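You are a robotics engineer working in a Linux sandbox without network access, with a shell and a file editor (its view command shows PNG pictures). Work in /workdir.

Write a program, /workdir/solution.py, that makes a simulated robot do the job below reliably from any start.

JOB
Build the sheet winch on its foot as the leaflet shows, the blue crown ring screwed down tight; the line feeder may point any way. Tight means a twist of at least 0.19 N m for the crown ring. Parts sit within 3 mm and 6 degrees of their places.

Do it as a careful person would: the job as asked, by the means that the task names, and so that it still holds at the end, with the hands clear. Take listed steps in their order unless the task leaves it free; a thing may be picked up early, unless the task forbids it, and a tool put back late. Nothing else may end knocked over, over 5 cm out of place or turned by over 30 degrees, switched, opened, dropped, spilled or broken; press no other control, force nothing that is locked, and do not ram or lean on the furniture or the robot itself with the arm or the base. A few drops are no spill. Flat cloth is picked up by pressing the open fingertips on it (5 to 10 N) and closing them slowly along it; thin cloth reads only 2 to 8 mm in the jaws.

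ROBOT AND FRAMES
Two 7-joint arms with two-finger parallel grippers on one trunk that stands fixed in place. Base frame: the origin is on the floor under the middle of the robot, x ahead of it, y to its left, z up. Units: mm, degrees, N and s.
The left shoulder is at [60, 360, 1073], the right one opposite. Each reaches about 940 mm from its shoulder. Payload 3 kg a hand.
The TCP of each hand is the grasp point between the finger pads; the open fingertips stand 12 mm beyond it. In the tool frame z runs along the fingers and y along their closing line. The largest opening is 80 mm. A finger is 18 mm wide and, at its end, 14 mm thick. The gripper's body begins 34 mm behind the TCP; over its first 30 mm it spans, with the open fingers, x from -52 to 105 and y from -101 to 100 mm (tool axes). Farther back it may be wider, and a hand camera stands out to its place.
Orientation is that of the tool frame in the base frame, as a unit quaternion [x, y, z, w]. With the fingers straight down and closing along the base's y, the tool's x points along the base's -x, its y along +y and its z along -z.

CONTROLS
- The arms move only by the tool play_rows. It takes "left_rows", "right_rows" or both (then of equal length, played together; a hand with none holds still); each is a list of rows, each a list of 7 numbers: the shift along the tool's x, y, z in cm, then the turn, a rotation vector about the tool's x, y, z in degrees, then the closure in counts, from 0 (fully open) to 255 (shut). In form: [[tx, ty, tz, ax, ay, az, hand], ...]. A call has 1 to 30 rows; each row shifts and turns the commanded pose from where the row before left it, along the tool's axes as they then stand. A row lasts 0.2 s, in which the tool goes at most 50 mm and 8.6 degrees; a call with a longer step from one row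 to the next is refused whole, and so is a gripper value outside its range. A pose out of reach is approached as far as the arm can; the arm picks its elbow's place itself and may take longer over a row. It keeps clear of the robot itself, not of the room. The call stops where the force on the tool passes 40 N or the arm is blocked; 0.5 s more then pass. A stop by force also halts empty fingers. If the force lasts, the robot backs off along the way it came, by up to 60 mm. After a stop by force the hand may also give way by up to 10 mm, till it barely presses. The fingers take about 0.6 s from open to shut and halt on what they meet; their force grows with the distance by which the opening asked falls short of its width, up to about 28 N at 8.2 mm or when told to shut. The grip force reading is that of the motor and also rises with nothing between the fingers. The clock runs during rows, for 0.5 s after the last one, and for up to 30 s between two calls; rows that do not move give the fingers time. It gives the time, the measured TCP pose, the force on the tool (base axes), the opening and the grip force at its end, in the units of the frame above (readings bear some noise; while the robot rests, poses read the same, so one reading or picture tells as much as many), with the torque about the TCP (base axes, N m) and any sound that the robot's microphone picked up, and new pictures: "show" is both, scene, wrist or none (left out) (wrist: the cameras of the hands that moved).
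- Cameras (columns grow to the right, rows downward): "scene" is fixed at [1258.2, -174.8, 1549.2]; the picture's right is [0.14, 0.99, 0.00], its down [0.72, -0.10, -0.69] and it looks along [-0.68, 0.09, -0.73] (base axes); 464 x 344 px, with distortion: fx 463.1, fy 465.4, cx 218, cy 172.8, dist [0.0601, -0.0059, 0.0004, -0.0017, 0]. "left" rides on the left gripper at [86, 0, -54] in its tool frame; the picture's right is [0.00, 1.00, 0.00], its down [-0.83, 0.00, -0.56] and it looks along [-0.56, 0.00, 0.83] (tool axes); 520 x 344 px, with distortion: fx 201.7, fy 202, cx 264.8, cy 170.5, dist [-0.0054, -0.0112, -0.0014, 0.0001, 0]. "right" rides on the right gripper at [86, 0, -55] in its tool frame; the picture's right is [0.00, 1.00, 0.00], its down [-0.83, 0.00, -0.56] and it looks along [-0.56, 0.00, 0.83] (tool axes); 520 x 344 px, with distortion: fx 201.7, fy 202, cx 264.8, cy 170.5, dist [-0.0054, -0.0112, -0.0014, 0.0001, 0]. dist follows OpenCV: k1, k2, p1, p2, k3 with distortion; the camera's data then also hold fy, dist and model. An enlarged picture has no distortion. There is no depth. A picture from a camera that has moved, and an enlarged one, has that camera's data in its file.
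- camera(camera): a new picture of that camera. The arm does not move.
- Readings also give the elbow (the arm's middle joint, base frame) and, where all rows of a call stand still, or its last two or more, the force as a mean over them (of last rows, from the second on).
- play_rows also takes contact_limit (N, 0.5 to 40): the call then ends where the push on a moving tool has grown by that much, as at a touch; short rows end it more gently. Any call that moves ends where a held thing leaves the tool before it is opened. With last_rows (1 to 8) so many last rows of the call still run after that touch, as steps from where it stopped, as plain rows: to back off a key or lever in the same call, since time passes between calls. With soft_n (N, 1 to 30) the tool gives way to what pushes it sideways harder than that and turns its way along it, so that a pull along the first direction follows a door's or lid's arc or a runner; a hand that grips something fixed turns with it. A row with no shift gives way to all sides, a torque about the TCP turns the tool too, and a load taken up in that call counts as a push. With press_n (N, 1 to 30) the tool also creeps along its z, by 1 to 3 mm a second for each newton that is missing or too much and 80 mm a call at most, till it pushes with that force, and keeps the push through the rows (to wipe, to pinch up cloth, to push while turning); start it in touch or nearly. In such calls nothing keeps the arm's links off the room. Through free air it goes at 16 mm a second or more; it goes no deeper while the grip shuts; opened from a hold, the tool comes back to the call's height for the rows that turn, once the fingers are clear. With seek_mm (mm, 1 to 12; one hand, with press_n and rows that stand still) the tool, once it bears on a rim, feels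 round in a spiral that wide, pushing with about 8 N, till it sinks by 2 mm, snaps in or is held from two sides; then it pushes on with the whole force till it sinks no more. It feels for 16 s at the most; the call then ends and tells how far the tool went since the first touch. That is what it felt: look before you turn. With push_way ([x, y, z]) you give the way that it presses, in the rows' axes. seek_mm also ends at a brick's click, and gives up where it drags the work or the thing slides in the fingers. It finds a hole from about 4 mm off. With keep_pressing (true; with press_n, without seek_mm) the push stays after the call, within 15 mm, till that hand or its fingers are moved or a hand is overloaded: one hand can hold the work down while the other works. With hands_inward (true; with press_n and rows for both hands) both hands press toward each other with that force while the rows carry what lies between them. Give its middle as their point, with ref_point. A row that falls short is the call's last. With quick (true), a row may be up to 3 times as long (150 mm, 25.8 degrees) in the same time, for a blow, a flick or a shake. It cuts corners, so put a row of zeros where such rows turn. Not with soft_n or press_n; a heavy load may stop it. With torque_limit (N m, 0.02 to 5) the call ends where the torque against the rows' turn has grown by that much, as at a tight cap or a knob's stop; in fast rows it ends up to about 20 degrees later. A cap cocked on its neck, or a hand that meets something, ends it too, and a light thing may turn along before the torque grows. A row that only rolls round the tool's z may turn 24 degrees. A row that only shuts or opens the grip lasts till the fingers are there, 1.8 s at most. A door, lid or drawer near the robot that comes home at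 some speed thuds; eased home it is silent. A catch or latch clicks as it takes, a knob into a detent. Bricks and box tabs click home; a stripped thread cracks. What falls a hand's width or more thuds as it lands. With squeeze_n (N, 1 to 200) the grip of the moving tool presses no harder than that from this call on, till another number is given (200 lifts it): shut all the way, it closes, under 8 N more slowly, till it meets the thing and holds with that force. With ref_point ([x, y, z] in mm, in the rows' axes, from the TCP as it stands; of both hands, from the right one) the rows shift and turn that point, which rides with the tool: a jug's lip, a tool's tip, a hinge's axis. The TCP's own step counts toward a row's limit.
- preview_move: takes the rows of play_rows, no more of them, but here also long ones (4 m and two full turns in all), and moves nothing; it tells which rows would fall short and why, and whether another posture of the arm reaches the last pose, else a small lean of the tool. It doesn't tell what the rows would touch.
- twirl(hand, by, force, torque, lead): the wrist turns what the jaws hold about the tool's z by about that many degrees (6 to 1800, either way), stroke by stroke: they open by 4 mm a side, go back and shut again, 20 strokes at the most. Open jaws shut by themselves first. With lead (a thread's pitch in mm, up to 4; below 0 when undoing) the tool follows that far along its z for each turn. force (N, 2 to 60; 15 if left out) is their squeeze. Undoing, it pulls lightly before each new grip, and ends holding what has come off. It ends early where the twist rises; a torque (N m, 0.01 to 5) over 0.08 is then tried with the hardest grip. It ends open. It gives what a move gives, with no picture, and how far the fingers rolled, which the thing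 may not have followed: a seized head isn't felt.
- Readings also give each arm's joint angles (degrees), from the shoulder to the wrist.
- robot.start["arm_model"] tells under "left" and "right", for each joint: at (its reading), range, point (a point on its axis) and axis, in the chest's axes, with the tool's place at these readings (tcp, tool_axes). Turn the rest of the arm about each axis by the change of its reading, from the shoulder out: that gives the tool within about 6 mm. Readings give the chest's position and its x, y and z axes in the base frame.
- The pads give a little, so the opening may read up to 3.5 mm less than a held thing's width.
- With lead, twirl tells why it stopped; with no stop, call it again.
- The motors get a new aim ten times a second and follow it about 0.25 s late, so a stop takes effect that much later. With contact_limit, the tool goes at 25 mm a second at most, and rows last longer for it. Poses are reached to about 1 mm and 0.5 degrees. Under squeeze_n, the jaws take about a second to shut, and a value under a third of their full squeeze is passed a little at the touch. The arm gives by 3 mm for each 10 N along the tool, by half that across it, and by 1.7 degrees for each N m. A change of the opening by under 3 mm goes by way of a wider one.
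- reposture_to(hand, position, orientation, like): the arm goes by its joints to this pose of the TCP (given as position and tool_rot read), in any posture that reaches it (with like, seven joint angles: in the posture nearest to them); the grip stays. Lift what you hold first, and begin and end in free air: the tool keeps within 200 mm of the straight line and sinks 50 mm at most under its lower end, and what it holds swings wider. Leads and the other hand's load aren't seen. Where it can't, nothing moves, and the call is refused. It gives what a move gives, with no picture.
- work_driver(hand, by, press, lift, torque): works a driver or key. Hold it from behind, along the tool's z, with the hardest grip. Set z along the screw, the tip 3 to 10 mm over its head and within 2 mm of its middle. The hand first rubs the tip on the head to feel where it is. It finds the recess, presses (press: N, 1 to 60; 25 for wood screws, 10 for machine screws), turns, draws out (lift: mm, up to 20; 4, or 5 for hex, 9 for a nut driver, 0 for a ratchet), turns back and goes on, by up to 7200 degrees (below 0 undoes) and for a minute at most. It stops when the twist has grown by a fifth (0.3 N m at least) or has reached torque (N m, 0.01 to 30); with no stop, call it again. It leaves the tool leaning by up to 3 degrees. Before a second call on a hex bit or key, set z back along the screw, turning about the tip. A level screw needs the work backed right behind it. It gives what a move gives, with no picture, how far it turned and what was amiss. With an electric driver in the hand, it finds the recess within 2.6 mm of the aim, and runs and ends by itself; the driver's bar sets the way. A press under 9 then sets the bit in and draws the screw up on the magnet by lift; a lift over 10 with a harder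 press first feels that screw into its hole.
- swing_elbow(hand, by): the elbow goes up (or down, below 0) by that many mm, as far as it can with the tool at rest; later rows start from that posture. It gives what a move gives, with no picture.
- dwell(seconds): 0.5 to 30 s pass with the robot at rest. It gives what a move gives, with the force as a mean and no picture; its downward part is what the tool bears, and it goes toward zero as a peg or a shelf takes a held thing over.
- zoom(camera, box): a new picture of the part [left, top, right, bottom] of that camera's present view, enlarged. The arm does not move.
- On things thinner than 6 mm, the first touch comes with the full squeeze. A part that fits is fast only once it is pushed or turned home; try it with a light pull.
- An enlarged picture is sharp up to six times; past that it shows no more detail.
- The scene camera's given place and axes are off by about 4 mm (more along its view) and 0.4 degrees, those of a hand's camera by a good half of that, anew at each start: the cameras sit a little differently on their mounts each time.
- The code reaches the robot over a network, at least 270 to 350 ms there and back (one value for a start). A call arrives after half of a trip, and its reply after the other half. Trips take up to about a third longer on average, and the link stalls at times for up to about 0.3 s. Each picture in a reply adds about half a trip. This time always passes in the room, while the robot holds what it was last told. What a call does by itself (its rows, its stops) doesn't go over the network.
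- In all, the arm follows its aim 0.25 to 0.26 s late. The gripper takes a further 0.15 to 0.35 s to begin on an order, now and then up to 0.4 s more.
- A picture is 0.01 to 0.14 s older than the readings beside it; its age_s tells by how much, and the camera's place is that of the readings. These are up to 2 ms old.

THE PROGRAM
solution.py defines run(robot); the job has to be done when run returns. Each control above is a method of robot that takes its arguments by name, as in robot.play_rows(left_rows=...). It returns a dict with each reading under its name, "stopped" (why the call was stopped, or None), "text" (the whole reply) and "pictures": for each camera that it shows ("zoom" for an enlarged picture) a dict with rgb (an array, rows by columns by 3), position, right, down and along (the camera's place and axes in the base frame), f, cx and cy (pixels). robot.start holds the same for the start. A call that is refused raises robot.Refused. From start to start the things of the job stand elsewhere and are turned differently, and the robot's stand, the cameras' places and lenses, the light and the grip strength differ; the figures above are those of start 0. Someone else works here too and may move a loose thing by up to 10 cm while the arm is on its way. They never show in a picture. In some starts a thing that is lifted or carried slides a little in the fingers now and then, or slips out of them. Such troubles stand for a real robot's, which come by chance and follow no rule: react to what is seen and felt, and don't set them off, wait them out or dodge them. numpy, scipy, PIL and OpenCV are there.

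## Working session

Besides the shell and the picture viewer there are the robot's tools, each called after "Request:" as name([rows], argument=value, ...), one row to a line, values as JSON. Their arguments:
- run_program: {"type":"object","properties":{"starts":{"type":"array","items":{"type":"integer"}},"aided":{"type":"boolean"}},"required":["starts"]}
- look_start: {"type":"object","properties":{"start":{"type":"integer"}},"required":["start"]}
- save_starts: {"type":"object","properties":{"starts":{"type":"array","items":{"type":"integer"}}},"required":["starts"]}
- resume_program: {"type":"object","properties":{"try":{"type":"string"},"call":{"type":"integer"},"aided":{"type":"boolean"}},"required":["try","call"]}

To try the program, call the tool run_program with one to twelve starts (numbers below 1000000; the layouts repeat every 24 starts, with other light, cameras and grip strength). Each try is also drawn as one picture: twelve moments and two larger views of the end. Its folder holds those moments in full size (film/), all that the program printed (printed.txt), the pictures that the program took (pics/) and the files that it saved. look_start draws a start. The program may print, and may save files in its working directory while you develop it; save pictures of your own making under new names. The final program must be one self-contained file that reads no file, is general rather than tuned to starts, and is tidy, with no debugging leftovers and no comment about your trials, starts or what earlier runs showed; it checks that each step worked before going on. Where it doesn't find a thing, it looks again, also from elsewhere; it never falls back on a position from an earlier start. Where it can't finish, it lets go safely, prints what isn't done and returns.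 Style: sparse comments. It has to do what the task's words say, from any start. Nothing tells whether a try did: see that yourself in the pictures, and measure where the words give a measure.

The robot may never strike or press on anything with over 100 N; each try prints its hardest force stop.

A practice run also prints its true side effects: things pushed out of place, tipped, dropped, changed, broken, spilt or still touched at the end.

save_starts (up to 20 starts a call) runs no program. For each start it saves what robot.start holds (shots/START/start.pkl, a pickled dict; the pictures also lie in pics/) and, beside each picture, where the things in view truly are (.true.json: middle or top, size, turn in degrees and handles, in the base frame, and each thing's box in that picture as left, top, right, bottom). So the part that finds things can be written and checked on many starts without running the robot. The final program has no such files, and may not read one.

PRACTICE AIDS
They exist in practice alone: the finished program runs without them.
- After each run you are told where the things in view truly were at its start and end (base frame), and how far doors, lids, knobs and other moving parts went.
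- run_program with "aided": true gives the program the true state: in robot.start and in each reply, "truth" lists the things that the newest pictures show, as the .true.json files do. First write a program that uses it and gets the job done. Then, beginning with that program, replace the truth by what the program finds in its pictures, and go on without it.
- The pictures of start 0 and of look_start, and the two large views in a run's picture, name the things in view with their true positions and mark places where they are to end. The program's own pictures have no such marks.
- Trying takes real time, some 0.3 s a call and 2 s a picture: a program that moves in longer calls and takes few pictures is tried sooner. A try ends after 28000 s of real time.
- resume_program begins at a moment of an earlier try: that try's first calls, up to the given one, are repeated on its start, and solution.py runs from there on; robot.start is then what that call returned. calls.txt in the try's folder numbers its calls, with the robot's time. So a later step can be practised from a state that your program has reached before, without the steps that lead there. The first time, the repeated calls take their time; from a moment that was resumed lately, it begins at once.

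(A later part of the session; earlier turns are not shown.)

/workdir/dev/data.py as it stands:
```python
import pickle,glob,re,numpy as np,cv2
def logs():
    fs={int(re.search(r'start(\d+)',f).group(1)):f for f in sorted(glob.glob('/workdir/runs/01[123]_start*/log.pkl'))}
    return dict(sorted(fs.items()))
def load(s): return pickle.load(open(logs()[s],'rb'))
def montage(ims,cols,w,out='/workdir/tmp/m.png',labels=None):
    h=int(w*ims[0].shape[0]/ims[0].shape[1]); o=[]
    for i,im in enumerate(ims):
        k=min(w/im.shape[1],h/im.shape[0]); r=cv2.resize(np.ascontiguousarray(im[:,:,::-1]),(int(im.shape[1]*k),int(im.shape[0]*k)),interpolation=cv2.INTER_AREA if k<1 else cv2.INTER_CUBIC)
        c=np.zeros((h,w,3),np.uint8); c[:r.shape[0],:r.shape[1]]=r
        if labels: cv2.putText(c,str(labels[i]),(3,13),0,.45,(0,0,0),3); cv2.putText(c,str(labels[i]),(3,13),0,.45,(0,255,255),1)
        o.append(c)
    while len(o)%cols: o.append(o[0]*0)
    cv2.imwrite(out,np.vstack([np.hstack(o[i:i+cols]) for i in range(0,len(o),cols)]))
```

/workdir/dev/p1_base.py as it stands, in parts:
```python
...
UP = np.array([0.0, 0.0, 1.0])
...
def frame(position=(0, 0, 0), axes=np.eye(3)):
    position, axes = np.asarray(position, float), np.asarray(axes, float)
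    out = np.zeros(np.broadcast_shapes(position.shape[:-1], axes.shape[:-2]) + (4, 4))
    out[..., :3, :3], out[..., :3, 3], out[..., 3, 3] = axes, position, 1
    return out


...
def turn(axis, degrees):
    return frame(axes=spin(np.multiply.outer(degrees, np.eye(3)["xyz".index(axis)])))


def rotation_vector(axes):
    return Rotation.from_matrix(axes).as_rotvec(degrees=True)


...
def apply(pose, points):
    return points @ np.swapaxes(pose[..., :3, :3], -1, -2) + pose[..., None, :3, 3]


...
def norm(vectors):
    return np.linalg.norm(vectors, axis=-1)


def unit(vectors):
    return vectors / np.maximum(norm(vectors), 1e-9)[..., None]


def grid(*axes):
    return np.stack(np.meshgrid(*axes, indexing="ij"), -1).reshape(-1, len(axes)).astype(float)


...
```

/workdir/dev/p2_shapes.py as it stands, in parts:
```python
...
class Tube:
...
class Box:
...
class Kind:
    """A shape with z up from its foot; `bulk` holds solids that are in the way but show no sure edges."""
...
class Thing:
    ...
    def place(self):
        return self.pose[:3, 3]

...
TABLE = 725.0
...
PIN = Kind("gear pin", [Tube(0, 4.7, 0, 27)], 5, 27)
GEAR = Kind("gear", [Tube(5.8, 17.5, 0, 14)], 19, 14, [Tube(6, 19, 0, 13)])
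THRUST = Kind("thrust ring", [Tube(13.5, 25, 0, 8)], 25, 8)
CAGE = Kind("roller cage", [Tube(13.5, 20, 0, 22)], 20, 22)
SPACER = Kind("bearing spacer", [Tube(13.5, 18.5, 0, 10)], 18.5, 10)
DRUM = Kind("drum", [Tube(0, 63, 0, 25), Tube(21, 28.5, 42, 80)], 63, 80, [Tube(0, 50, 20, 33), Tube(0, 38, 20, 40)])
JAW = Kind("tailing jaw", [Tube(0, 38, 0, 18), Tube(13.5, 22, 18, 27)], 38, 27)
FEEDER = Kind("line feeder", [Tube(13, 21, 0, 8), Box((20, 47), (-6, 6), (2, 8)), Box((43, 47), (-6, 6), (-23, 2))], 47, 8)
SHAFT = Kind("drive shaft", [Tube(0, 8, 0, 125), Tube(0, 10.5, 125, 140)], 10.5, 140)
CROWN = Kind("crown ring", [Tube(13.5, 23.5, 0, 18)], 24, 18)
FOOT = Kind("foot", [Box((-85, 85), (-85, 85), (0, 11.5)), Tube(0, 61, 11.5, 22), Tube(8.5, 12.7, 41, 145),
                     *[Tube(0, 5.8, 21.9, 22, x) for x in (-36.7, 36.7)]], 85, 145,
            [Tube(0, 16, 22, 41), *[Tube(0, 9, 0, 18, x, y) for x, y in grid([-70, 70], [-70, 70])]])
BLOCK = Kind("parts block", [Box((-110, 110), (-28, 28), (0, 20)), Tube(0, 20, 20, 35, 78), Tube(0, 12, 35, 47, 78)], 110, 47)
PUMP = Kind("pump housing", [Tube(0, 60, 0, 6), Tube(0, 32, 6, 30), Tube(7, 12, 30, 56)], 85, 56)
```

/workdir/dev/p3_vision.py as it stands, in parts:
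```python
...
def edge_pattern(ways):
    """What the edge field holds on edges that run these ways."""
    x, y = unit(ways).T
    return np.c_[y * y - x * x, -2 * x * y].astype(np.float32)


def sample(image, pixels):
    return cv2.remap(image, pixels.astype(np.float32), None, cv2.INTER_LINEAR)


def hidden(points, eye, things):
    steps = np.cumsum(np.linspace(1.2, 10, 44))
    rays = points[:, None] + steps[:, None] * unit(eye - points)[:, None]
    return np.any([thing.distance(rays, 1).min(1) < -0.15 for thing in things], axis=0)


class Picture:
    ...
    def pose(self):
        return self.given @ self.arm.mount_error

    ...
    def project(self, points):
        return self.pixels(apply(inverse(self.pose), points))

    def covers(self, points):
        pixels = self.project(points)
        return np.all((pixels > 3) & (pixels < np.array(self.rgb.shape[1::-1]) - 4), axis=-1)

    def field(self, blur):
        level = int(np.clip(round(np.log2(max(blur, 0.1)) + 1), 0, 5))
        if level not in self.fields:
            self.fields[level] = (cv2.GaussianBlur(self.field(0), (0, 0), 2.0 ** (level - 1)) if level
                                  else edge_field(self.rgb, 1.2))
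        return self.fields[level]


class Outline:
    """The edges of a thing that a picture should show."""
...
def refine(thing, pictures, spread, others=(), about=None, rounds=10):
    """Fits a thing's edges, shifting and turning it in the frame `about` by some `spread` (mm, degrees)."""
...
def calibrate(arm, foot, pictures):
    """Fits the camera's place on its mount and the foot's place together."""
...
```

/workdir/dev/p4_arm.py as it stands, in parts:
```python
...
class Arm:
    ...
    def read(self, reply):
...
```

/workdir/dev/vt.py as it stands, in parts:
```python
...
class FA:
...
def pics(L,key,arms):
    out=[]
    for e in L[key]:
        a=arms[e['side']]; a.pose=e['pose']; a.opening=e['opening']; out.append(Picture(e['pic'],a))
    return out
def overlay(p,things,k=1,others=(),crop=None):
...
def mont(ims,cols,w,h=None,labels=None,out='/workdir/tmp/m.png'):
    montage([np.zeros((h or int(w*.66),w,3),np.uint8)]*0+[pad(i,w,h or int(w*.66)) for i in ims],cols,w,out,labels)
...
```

View /workdir/tmp/m.png

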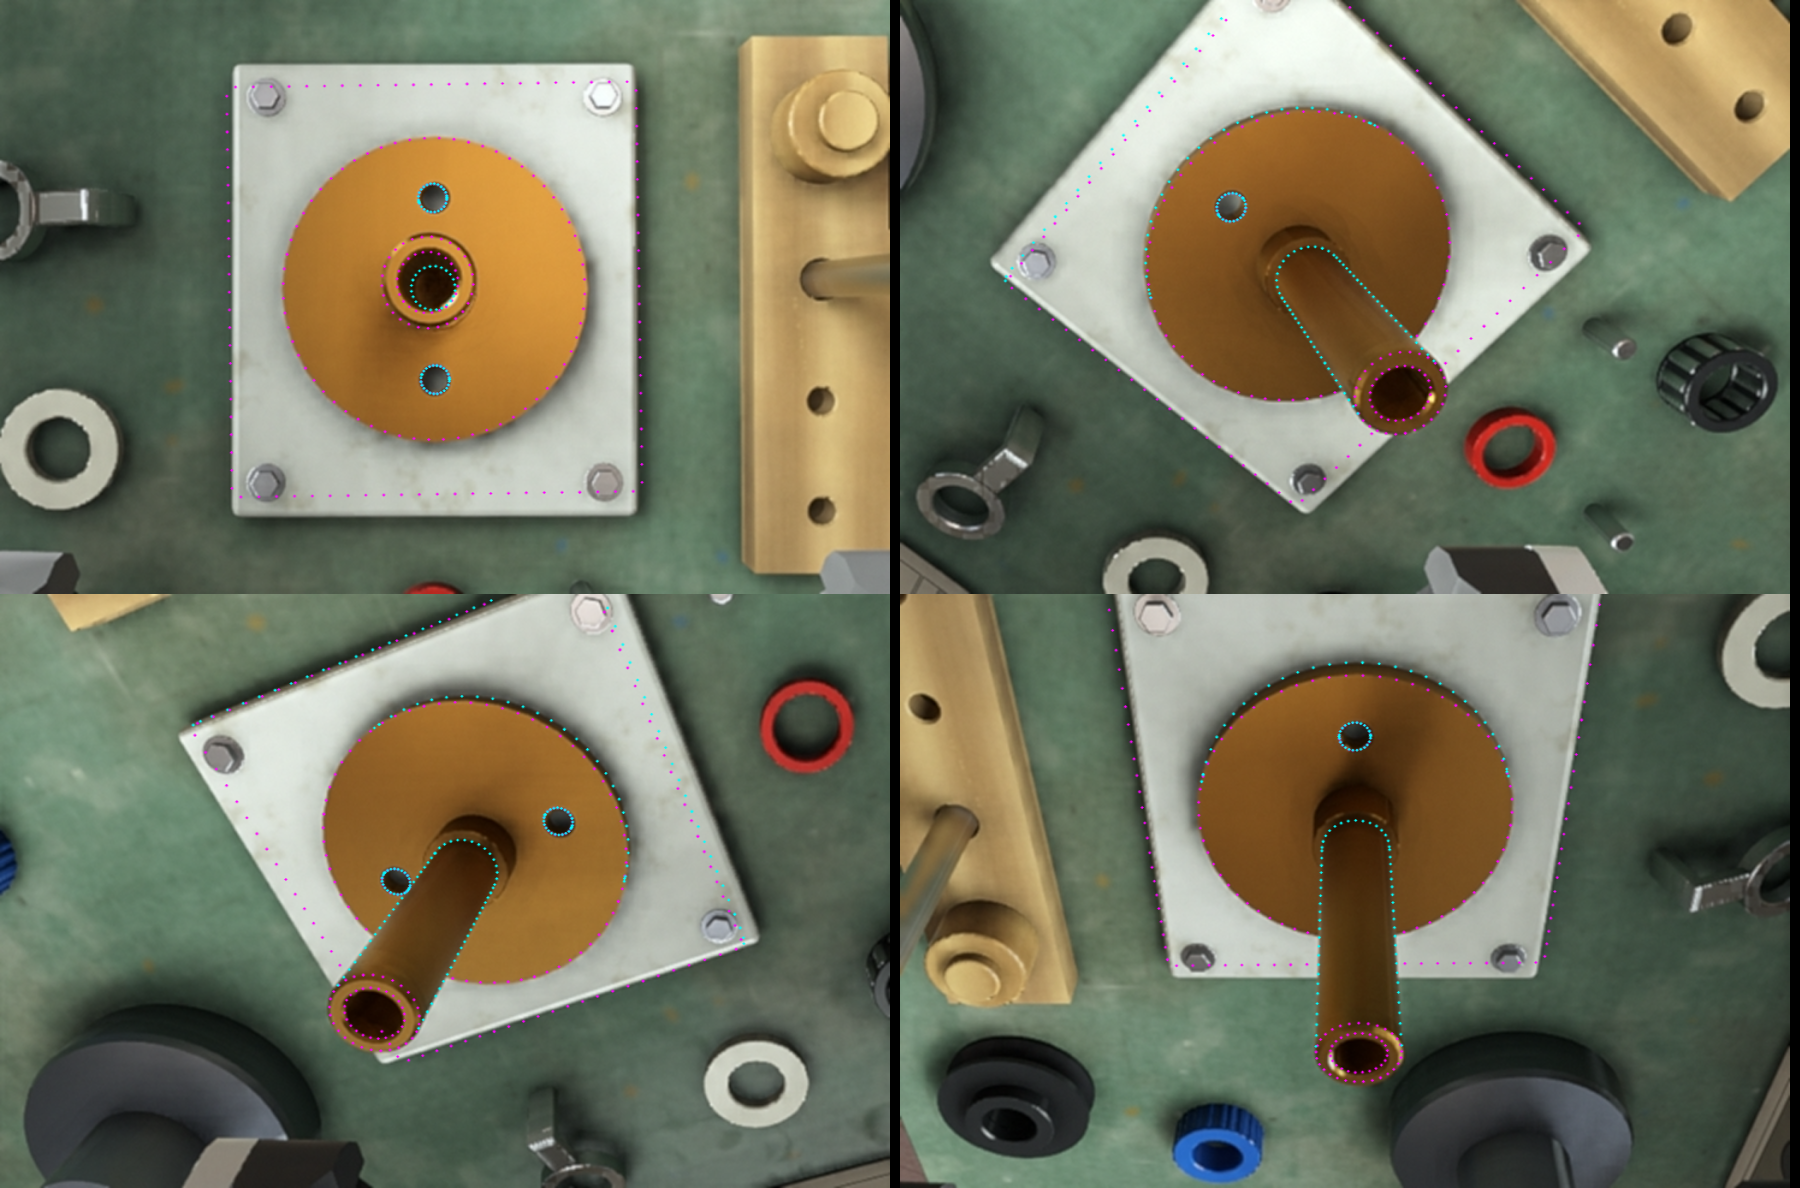

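```bash
cd /workdir; sed -i 's/Box((-85, 85), (-85, 85), (0, 11.5))/Box((-93, 93), (-83, 83), (0, 11.5))/; s/for x in (-36.7, 36.7)\]\], 85, 145/for x in (-36.7, 36.7)]], 93, 145/; s/grid(\[-70, 70\], \[-70, 70\])/grid([-79, 79], [-69, 69])/' dev/p2_shapes.py
cat >> dev/vt.py <<'E'
def cal_all(starts=None,show=False):
    out={}
    for s in starts or logs():
        L=load(s); arms={k:FA(k) for k in('right','left')}; P=pics(L,'calib',arms)
        for k,a in arms.items():
            ps=[p for p in P if p.arm is a]
            f=calibrate(a,Thing(FOOT,frame([*L['foot'][:2],TABLE])@turn('z',90.*(s in(5,10,15)))),ps)
            if show: print(s,k[0],len(ps),f.place[:2],rotation_vector(f.pose[:3,:3])[2].round(1),round(f.match,2),a.mount_error[:3,3],rotation_vector(a.mount_error[:3,:3]))
            out[s,k]=(a.mount_error,f.pose)
    pickle.dump(out,open('/workdir/tmp/cal.pkl','wb')); return out
def loaded(s):
    C=pickle.load(open('/workdir/tmp/cal.pkl','rb')); L=load(s); arms={k:FA(k) for k in('right','left')}
    for k in arms: arms[k].mount_error=C[s,k][0]; arms[k].foot=Thing(FOOT,C[s,k][1])
    return L,arms
def circ(r,z,x=0,y=0,n=48):
    a=np.linspace(0,2*np.pi,n,endpoint=False); o=np.c_[np.cos(a),np.sin(a),0*a]
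    return np.array([x,y,z])+r*o, np.c_[-o[:,1],o[:,0],0*a], o
def line(a,b,o,n=20):
    p=np.linspace(a,b,n+2)[1:-1]; return p,np.tile(unit(np.array(b,float)-a),(n,1)),np.tile(np.array(o,float),(n,1))
def scan(views,edge,da=np.arange(-3,3.01,.1),db=np.arange(-4,4.01,.25),way2=UP,top=2):
    """views: (picture, thing). returns peaks of (d_out, d_z, score)"""
    P,T,O=edge; G=grid(da,db); S=np.zeros(len(G)); n=0
    for p,t in views:
        W=apply(t.pose,P); eye=p.pose[:3,3]; ok=p.covers(W)&~hidden(W+2.5*unit(eye-W),eye,[t,p.hand])
        if ok.sum()<3: continue
        pat=edge_pattern(p.project(apply(t.pose,P+T))-p.project(W))[ok]
        Q=P[ok][None]+G[:,0,None,None]*O[ok][None]+G[:,1,None,None]*np.array(way2)
        S+=sample(p.field(0),p.project(apply(t.pose,Q.reshape(-1,3))).reshape(len(G),-1,2)).reshape(len(G),-1)@pat.ravel(); n+=ok.sum()
    S=(S/max(n,1)).reshape(len(da),len(db)).astype(np.float32); pk=np.flatnonzero((S==cv2.dilate(S,np.ones((5,5)))).ravel()); pk=pk[np.argsort(-S.ravel()[pk])][:top]
    return ' | '.join('%+.2f %+.2f (%.2f)'%(*G[i],S.ravel()[i]) for i in pk)
E
cat > dev/t8.py <<'E'
exec(open('/workdir/dev/vt.py').read())
C=cal_all(show=len(sys.argv)>1)
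M=np.array([np.r_[m[:3,3],rotation_vector(m[:3,:3])] for m,_ in C.values()]); print('mount mean',M.mean(0),'sd',M.std(0))
D=np.array([C[s,'right'][1][:2,3]-C[s,'left'][1][:2,3] for s in logs()]); print('R-L',D.mean(0),D.std(0))
V=[]
for s in logs():
    L,arms=loaded(s); V+=[(p,p.arm.foot) for p in pics(L,'calib',arms)]
    for p,_ in V[-8:]: p.field(0)
    del L
b,fl,po,h=FOOT.solids[:4]; X,Y,_=b.half; Z=2*b.half[2]
for n,e in dict(flange=circ(fl.outer,fl.high),flbot=circ(fl.outer,fl.low),post=circ(po.outer,po.high),bore=circ(po.inner,po.high),h1=circ(h.outer,22,h.x),h2=circ(h.outer,22,-h.x),collar=circ(16,41),
   px=line([X,-Y,Z],[X,Y,Z],[1,0,0]),mx=line([-X,-Y,Z],[-X,Y,Z],[-1,0,0]),py=line([-X,Y,Z],[X,Y,Z],[0,1,0]),my=line([-X,-Y,Z],[X,-Y,Z],[0,-1,0])).items(): print(n,scan(V,e))
for sg in(1,-1): print('hole r,x',scan(V,circ(h.outer,22,sg*h.x),way2=[sg,0,0],db=np.arange(-2,2,.05)),' r,y',scan(V,circ(h.outer,22,sg*h.x),way2=[0,1,0],db=np.arange(-2,2,.05),top=1))
E
python dev/t8.py 1
```

```text
0 r 4 [608.98  52.23] -0.1 0.59 [0.65 0.77 2.52] [ 0.11 -0.07  0.23]
0 l 4 [609.75  50.14] 0.2 0.58 [-0.98 -1.87 -0.08] [-0.2   0.12 -0.13]
2 r 4 [610.37  50.29] -0.1 0.6 [-1.   -2.33  1.41] [-0.39 -0.09 -0.02]
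2 l 4 [609.58  49.7 ] 0.2 0.6 [-0.52 -1.42  4.87] [-0.31  0.15 -0.28]
3 r 4 [610.68  50.52] -0.0 0.58 [-0.42 -0.5   3.01] [-0.07  0.15 -0.06]
3 l 4 [609.62  49.94] 0.0 0.55 [-0.3  -1.33  2.43] [0.03 0.01 0.1 ]
4 r 4 [608.69  49.74] 0.0 0.63 [0.67 0.87 1.56] [-0.18  0.03  0.04]
4 l 4 [609.6   50.43] 0.1 0.58 [-0.24 -0.43  3.09] [-0.45  0.06  0.04]
5 r 3 [750.21 -10.91] 89.8 0.65 [-1.59  0.75  0.05] [ 0.02  0.   -0.07]
5 l 3 [750.41 -10.09] 90.0 0.61 [-0.89 -3.12  3.45] [ 0.08  0.06 -0.01]
6 r 3 [612.16 163.08] 0.0 0.26 [-8.81 -3.19  2.26] [-0.04 -0.44 -0.03]
6 l 4 [609.41 186.16] 0.2 0.09 [ 0.26 -1.33 -1.79] [0.08 0.04 0.06]
9 r 4 [609.69  51.72] -0.0 0.59 [-0.14 -1.17  4.88] [-0.37 -0.05  0.12]
9 l 4 [609.57  50.17] 0.0 0.54 [ 0.21 -3.61  3.51] [-0.11 -0.15 -0.09]
10 r 3 [749.64 -10.61] 89.9 0.65 [ 0.23 -0.4   1.65] [-0.05  0.17  0.19]
10 l 3 [750.76 -10.7 ] 90.2 0.63 [-2.65  0.96  2.82] [-0.17  0.25  0.05]
11 r 4 [610.88  51.01] 0.0 0.64 [ 0.1  -1.11  2.83] [-0.02 -0.19  0.09]
11 l 4 [609.78  50.75] 0.0 0.59 [ 0.71 -0.74  5.78] [-0.22 -0.35  0.38]
13 r 4 [610.24  52.02] 0.1 0.59 [ 0.07 -0.44  6.87] [ 0.09 -0.   -0.24]
13 l 4 [609.6   50.24] 0.1 0.59 [ 1.44 -2.34  5.19] [-0.27 -0.05  0.03]
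15 r 3 [749.86 -11.78] 89.8 0.63 [-0.62  1.23  5.39] [0.04 0.33 0.13]
15 l 3 [749.78 -10.82] 90.2 0.6 [-2.86  1.16  5.44] [ 0.21 -0.05  0.14]
16 r 3 [609.82  99.41] 0.2 0.69 [0.89 0.29 5.87] [-0.14  0.08 -0.31]
16 l 4 [610.69 100.46] -0.0 0.58 [ 0.78 -2.76  1.26] [-0.36 -0.08  0.08]
17 r 4 [609.13  51.52] -0.1 0.59 [0.58 0.14 5.36] [-0.25 -0.11  0.37]
17 l 4 [610.21  50.28] -0.0 0.57 [ 1.5  -1.95  5.26] [-0.23  0.09 -0.18]
19 r 3 [608.95 150.26] 0.1 0.61 [-0.5  -2.71  1.53] [-0.24  0.13 -0.17]
19 l 4 [610.12 149.23] 0.1 0.57 [ 1.7  -0.75  2.1 ] [0.2  0.06 0.24]
mount mean [-0.42 -0.98  3.16 -0.11  0.    0.02] sd [1.94 1.4  2.07 0.18 0.16 0.17]
R-L [ 0.03 -1.24] [1.1  6.14]
flange +0.20 -0.50 (0.68) | +3.00 +4.00 (0.26)
flbot +0.40 +1.00 (0.66) | +3.00 -4.00 (0.33)
post -1.00 +1.75 (0.41) | -0.10 +0.25 (0.38)
bore -0.40 +0.75 (0.49) | +3.00 +1.75 (0.40)
h1 +0.30 +0.00 (0.57)
h2 +0.30 -0.50 (0.54)
collar -3.00 +0.50 (0.34) | +0.90 -0.25 (0.25)
px +1.20 -2.50 (0.66) | +3.00 +4.00 (0.28)
mx +0.90 -2.50 (0.83) | +2.60 +4.00 (0.37)
py +0.50 -0.25 (0.78) | +3.00 +4.00 (0.17)
my +0.40 -0.50 (0.76) | +3.00 +4.00 (0.33)
hole r,x +0.30 -0.10 (0.57)  r,y +0.30 +0.00 (0.57)
hole r,x +0.20 +0.15 (0.54)  r,y +0.20 -0.10 (0.54)
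```

```bash
cd /workdir; python - <<'E'
import re
s=open('dev/p2_shapes.py').read()
a=s.index('FOOT = '); b=s.index('BLOCK = ')
s=s[:a]+'''FOOT = Kind("foot", [Box((-95, 95), (-84.5, 84.5), (0, 11)), Tube(0, 61.9, 12, 22), Tube(8.4, 12.5, 41, 146),
                     *[Tube(0, 6.1, 21.9, 22, x) for x in (-37, 37)]], 95, 146,
            [Tube(0, 16, 22, 41), *[Tube(0, 9, 0, 18, x, y) for x, y in grid([-81, 81], [-70, 70])]])
'''+s[b:]
open('dev/p2_shapes.py','w').write(s)
s=open('dev/vt.py').read()
s=s.replace("[*L['foot'][:2],TABLE]","[*(L['foot'][:2] if s!=6 else (610,150)),TABLE]")
open('dev/vt.py','w').write(s)
E
python dev/t8.py
```

```text
mount mean [-0.05 -1.48 -0.81 -0.24  0.    0.03] sd [1.17 1.78 2.3  0.25 0.15 0.18]
R-L [-0.21 -0.07] [0.78 0.91]
flange +0.00 +0.00 (0.77) | +3.00 +4.00 (0.29)
flbot -0.20 -0.75 (0.75) | -1.40 +4.00 (0.50)
post -0.50 +2.00 (0.42) | +0.50 +0.25 (0.42)
bore -0.30 +1.00 (0.52) | +3.00 +2.50 (0.38)
h1 +0.10 +0.00 (0.63)
h2 +0.10 +0.50 (0.58)
collar -3.00 +0.75 (0.41) | +1.10 +0.50 (0.29)
px -0.40 -0.25 (0.77) | +3.00 -4.00 (0.27)
mx -0.40 +0.00 (0.85) | +3.00 +2.25 (0.39)
py +0.10 -0.25 (0.86) | +3.00 +4.00 (0.17)
my -0.20 +0.00 (0.82) | +3.00 +4.00 (0.41)
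hole r,x +0.10 -0.10 (0.63)  r,y +0.10 -0.05 (0.63)
hole r,x +0.10 -0.05 (0.57)  r,y +0.10 -0.10 (0.58)
```

```bash
cd /workdir; sed -i 's/Box((-95, 95), (-84.5, 84.5), (0, 11)), Tube(0, 61.9, 12, 22), Tube(8.4, 12.5, 41, 146)/Box((-94.4, 94.4), (-84.2, 84.2), (0, 11)), Tube(0, 61.7, 11.5, 22), Tube(8.1, 12.4, 41, 148)/; s/Tube(0, 6.1, 21.9/Tube(0, 6.2, 21.9/; s/95, 146,/95, 148,/' dev/p2_shapes.py; cat >> dev/t8.py <<'E'
print('post',scan(V,circ(po.outer,po.high),top=4)); print('bore',scan(V,circ(po.inner,po.high),top=4))
ims=[]
for p,f in V[40:52]:
    u,v=p.project(f.place[None]+[0,0,147])[0].astype(int)*4; im=overlay(p,[f],4); ims.append(im[max(v-130,0):v+130,max(u-130,0):u+130])
mont([i for i in ims if i.size],6,300,300)
E
python dev/t8.py
```

```text
mount mean [-0.44  0.63  0.08  0.06  0.06  0.04] sd [1.07 1.23 2.25 0.15 0.15 0.18]
R-L [-0.22  0.11] [0.82 0.94]
flange +0.00 +0.00 (0.78) | +3.00 +4.00 (0.28)
flbot -0.10 +0.25 (0.74) | -1.40 +4.00 (0.46)
post -0.50 +0.75 (0.50) | +0.50 -0.75 (0.47)
bore +0.00 +0.00 (0.63) | +3.00 +1.50 (0.35)
h1 +0.00 +0.25 (0.64)
h2 -0.10 +0.25 (0.58)
collar -3.00 +1.00 (0.40) | -1.00 -4.00 (0.29)
px +0.20 -0.75 (0.82) | +1.90 +4.00 (0.19)
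mx +0.00 -0.50 (0.87) | +3.00 +3.00 (0.32)
py +0.30 -0.75 (0.87) | +3.00 +4.00 (0.17)
my +0.00 -0.25 (0.84) | +3.00 +4.00 (0.41)
hole r,x +0.00 +0.00 (0.63)  r,y +0.00 +0.00 (0.63)
hole r,x +0.00 +0.10 (0.57)  r,y -0.10 +0.00 (0.57)
post -0.50 +0.75 (0.50) | +0.50 -0.75 (0.47) | -3.00 +2.25 (0.35) | -3.00 -2.50 (0.35)
bore +0.00 +0.00 (0.63) | +3.00 +1.50 (0.35) | +3.00 -3.25 (0.26)
```

View /workdir/tmp/m.png

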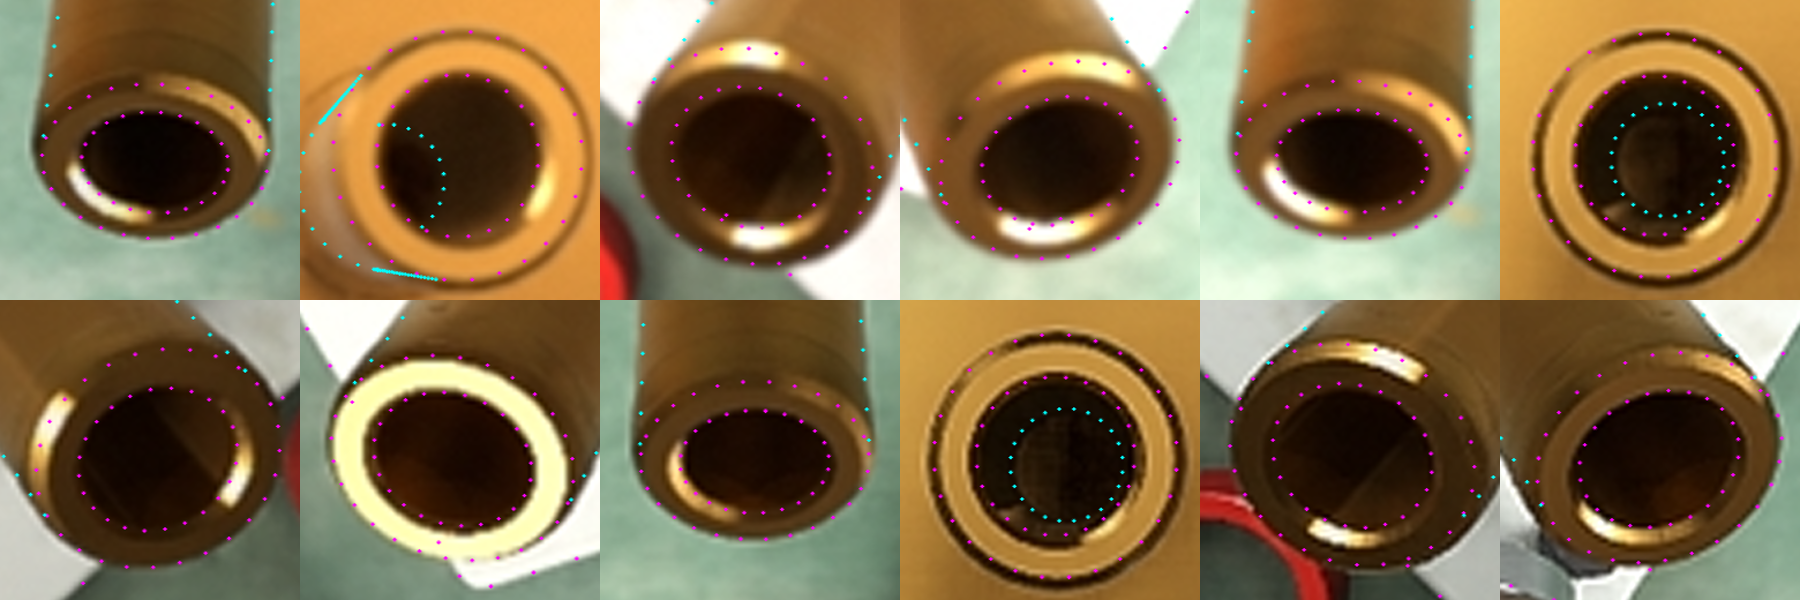

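```bash
cd /workdir; sed -i 's/Tube(8.1, 12.4, 41, 148)/Tube(0, 13, 41, 147), Tube(8.1, 11.9, 147, 148.2)/; s/Box((-94.4, 94.4), (-84.2, 84.2), (0, 11))/Box((-94.5, 94.5), (-84.4, 84.4), (0, 10.5))/' dev/p2_shapes.py
cat >> dev/vt.py <<'E'
NAMES={'gear pin':PIN,'winch gear':GEAR,'roller cage':CAGE,'thrust ring':THRUST,'bearing spacer':SPACER,'winch drum':DRUM,'tailing jaw':JAW,'drive shaft':SHAFT,'crown ring':CROWN,'winch parts block':BLOCK,'pump housing':PUMP,'line feeder':FEEDER}
def truths(L):
    T={}
    for t in L['start']['truth']+L['truth']:
        if not any(n==t['name'] and norm(np.array(c)-t['centre'])<6 for n,c in T): T[t['name'],tuple(t['centre'])]=t
    return list(T.values())
def true_thing(t):
    k=NAMES[t['name']]; return Thing(k,frame([*t['centre'][:2],729 if k is SHAFT else TABLE])@turn('z',float(t['yaw'])))
E
cat > dev/t9.py <<'E'
exec(open('/workdir/dev/vt.py').read())
if len(sys.argv)>1: cal_all()
V={k:[] for k in NAMES.values()}; D={k:[] for k in V}
for s in list(logs())[:9]:
    L,arms=loaded(s); P=pics(L,'calib',arms)+pics(L,'survey',arms)+pics(L,'feeder',arms)
    for t in truths(L):
        if t['name'] not in NAMES or t['name']=='line feeder': continue
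        th=true_thing(t); ps=[p for p in P if p.covers(th.place[None]+[0,0,th.kind.height])[0]]
        r=refine(th,ps,[1.5,1.5,0,0,0,1.*(th.kind is BLOCK)],rounds=6); D[th.kind].append(np.r_[(r.place-th.place)[:2],r.match]); V[th.kind]+=[(p,r) for p in ps]
for k,v in V.items():
    if not v: continue
    d=np.array(D[k]); print(k.name,len(v),'mean',d.mean(0),'sd',d.std(0))
    for so in k.solids:
        if isinstance(so,Tube):
            for r in (so.inner,so.outer):
                if r: print('   r',r,'z',so.high,scan(v,circ(r,so.high,so.x,so.y),da=np.arange(-4,4.01,.1),db=np.arange(-6,6.1,.5),top=3))
        else:
            X,Y,Z=so.half; Z*=2
            print('   box',scan(v,line([X,-Y,Z],[X,Y,Z],[1,0,0]),top=1),scan(v,line([-X,Y,Z],[X,Y,Z],[0,1,0]),top=1),scan(v,line([-X,-Y,Z],[X,-Y,Z],[0,-1,0]),top=1))
ims=[]
for k in (DRUM,JAW,BLOCK,PUMP,SHAFT,GEAR):
    c=sorted(V[k],key=lambda v:-Outline(*v).weight*Outline(*v).scale)
    ims+=[overlay(p,[t],3,crop=40) for p,t in c[:3]]
mont(ims,6,310,260)
E
python dev/t9.py 1
```

```text
gear pin 104 mean [0.13 0.54 0.34] sd [0.68 0.81 0.05]
   r 4.7 z 27 -0.30 +0.00 (0.37) | +4.00 -6.00 (0.05) | +3.80 +6.00 (0.04)
gear 63 mean [0.18 0.48 0.35] sd [0.56 1.08 0.05]
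   r 5.8 z 14 -0.20 +0.00 (0.56)
   r 17.5 z 14 +4.00 -6.00 (0.27) | +1.40 -1.00 (0.24) | +4.00 +5.00 (0.15)
roller cage 51 mean [-0.16  0.79  0.34] sd [0.61 1.07 0.05]
   r 13.5 z 22 +0.50 +0.00 (0.41) | +4.00 +4.50 (0.25) | +4.00 -3.50 (0.17)
   r 20 z 22 -0.90 +0.50 (0.41) | +4.00 -6.00 (0.20) | -4.00 -4.00 (0.18)
thrust ring 56 mean [-0.02  0.18  0.64] sd [0.49 0.67 0.1 ]
   r 13.5 z 8 -0.10 +0.00 (0.65) | -4.00 -6.00 (0.33)
   r 25 z 8 +0.10 +0.00 (0.65) | +4.00 -6.00 (0.31) | +3.60 +5.50 (0.19)
bearing spacer 48 mean [0.05 0.38 0.69] sd [0.34 0.62 0.05]
   r 13.5 z 10 +0.00 +0.00 (0.71) | -1.10 -6.00 (0.47) | +4.00 +1.00 (0.46)
   r 18.5 z 10 +0.00 +0.00 (0.71) | -4.00 +0.50 (0.47) | +3.90 +5.00 (0.24)
drum 23 mean [-0.33  0.04  0.51] sd [0.34 0.95 0.05]
   r 63 z 25 -1.80 +4.00 (0.60) | +0.00 -0.50 (0.44) | +4.00 -6.00 (0.20)
   r 21 z 80 -0.70 +0.00 (0.72) | +2.80 +5.50 (0.17) | +3.50 -5.50 (0.16)
   r 28.5 z 80 -0.40 +0.00 (0.63) | -4.00 -5.50 (0.16) | -4.00 +5.00 (0.16)
tailing jaw 46 mean [0.05 0.22 0.54] sd [0.49 0.59 0.04]
   r 38 z 18 +0.10 +0.00 (0.63) | +2.20 -5.00 (0.35) | +3.80 +4.00 (0.22)
   r 13.5 z 27 +0.10 -0.50 (0.61) | +4.00 +6.00 (0.13)
   r 22 z 27 -0.30 -0.50 (0.47) | +1.50 -6.00 (0.33) | +3.30 +2.50 (0.28)
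drive shaft 25 mean [-0.08 -0.    0.35] sd [0.52 0.73 0.07]
   r 8 z 125 -3.30 -3.50 (0.29) | -2.90 -3.00 (0.29) | -2.40 -2.50 (0.29)
   r 10.5 z 140 -0.30 +0.00 (0.45) | -4.00 +0.50 (0.26) | -3.10 -4.00 (0.18)
crown ring 39 mean [-0.22  0.32  0.61] sd [0.51 0.75 0.05]
   r 13.5 z 18 +0.00 -0.50 (0.70)
   r 23.5 z 18 -0.40 +0.00 (0.60) | +4.00 +4.00 (0.17)
parts block 72 mean [-0.35  0.59  0.34] sd [0.44 0.86 0.03]
   box +0.20 -1.50 (0.69) +0.00 -0.75 (0.63) +0.30 -0.75 (0.56)
   r 20 z 35 -1.10 +6.00 (0.16) | +3.80 +0.00 (0.16) | -4.00 +1.50 (0.13)
   r 12 z 47 +1.90 -6.00 (0.14) | +4.00 -4.00 (0.13) | +4.00 +2.00 (0.11)
pump housing 4 mean [4.39 4.95 0.22] sd [5.91 0.35 0.01]
   r 60 z 6 +2.40 +5.00 (0.37) | +1.10 +6.00 (0.35) | +0.20 +1.00 (0.24)
   r 32 z 30 +0.90 +1.00 (0.27) | +4.00 -6.00 (0.24) | -1.70 -5.00 (0.23)
   r 7 z 56 +0.20 +6.00 (0.38) | +2.30 +3.50 (0.31) | -3.30 +2.00 (0.19)
   r 12 z 56 -4.00 +6.00 (0.35) | -2.70 +3.50 (0.31) | +4.00 -5.00 (0.03)
```

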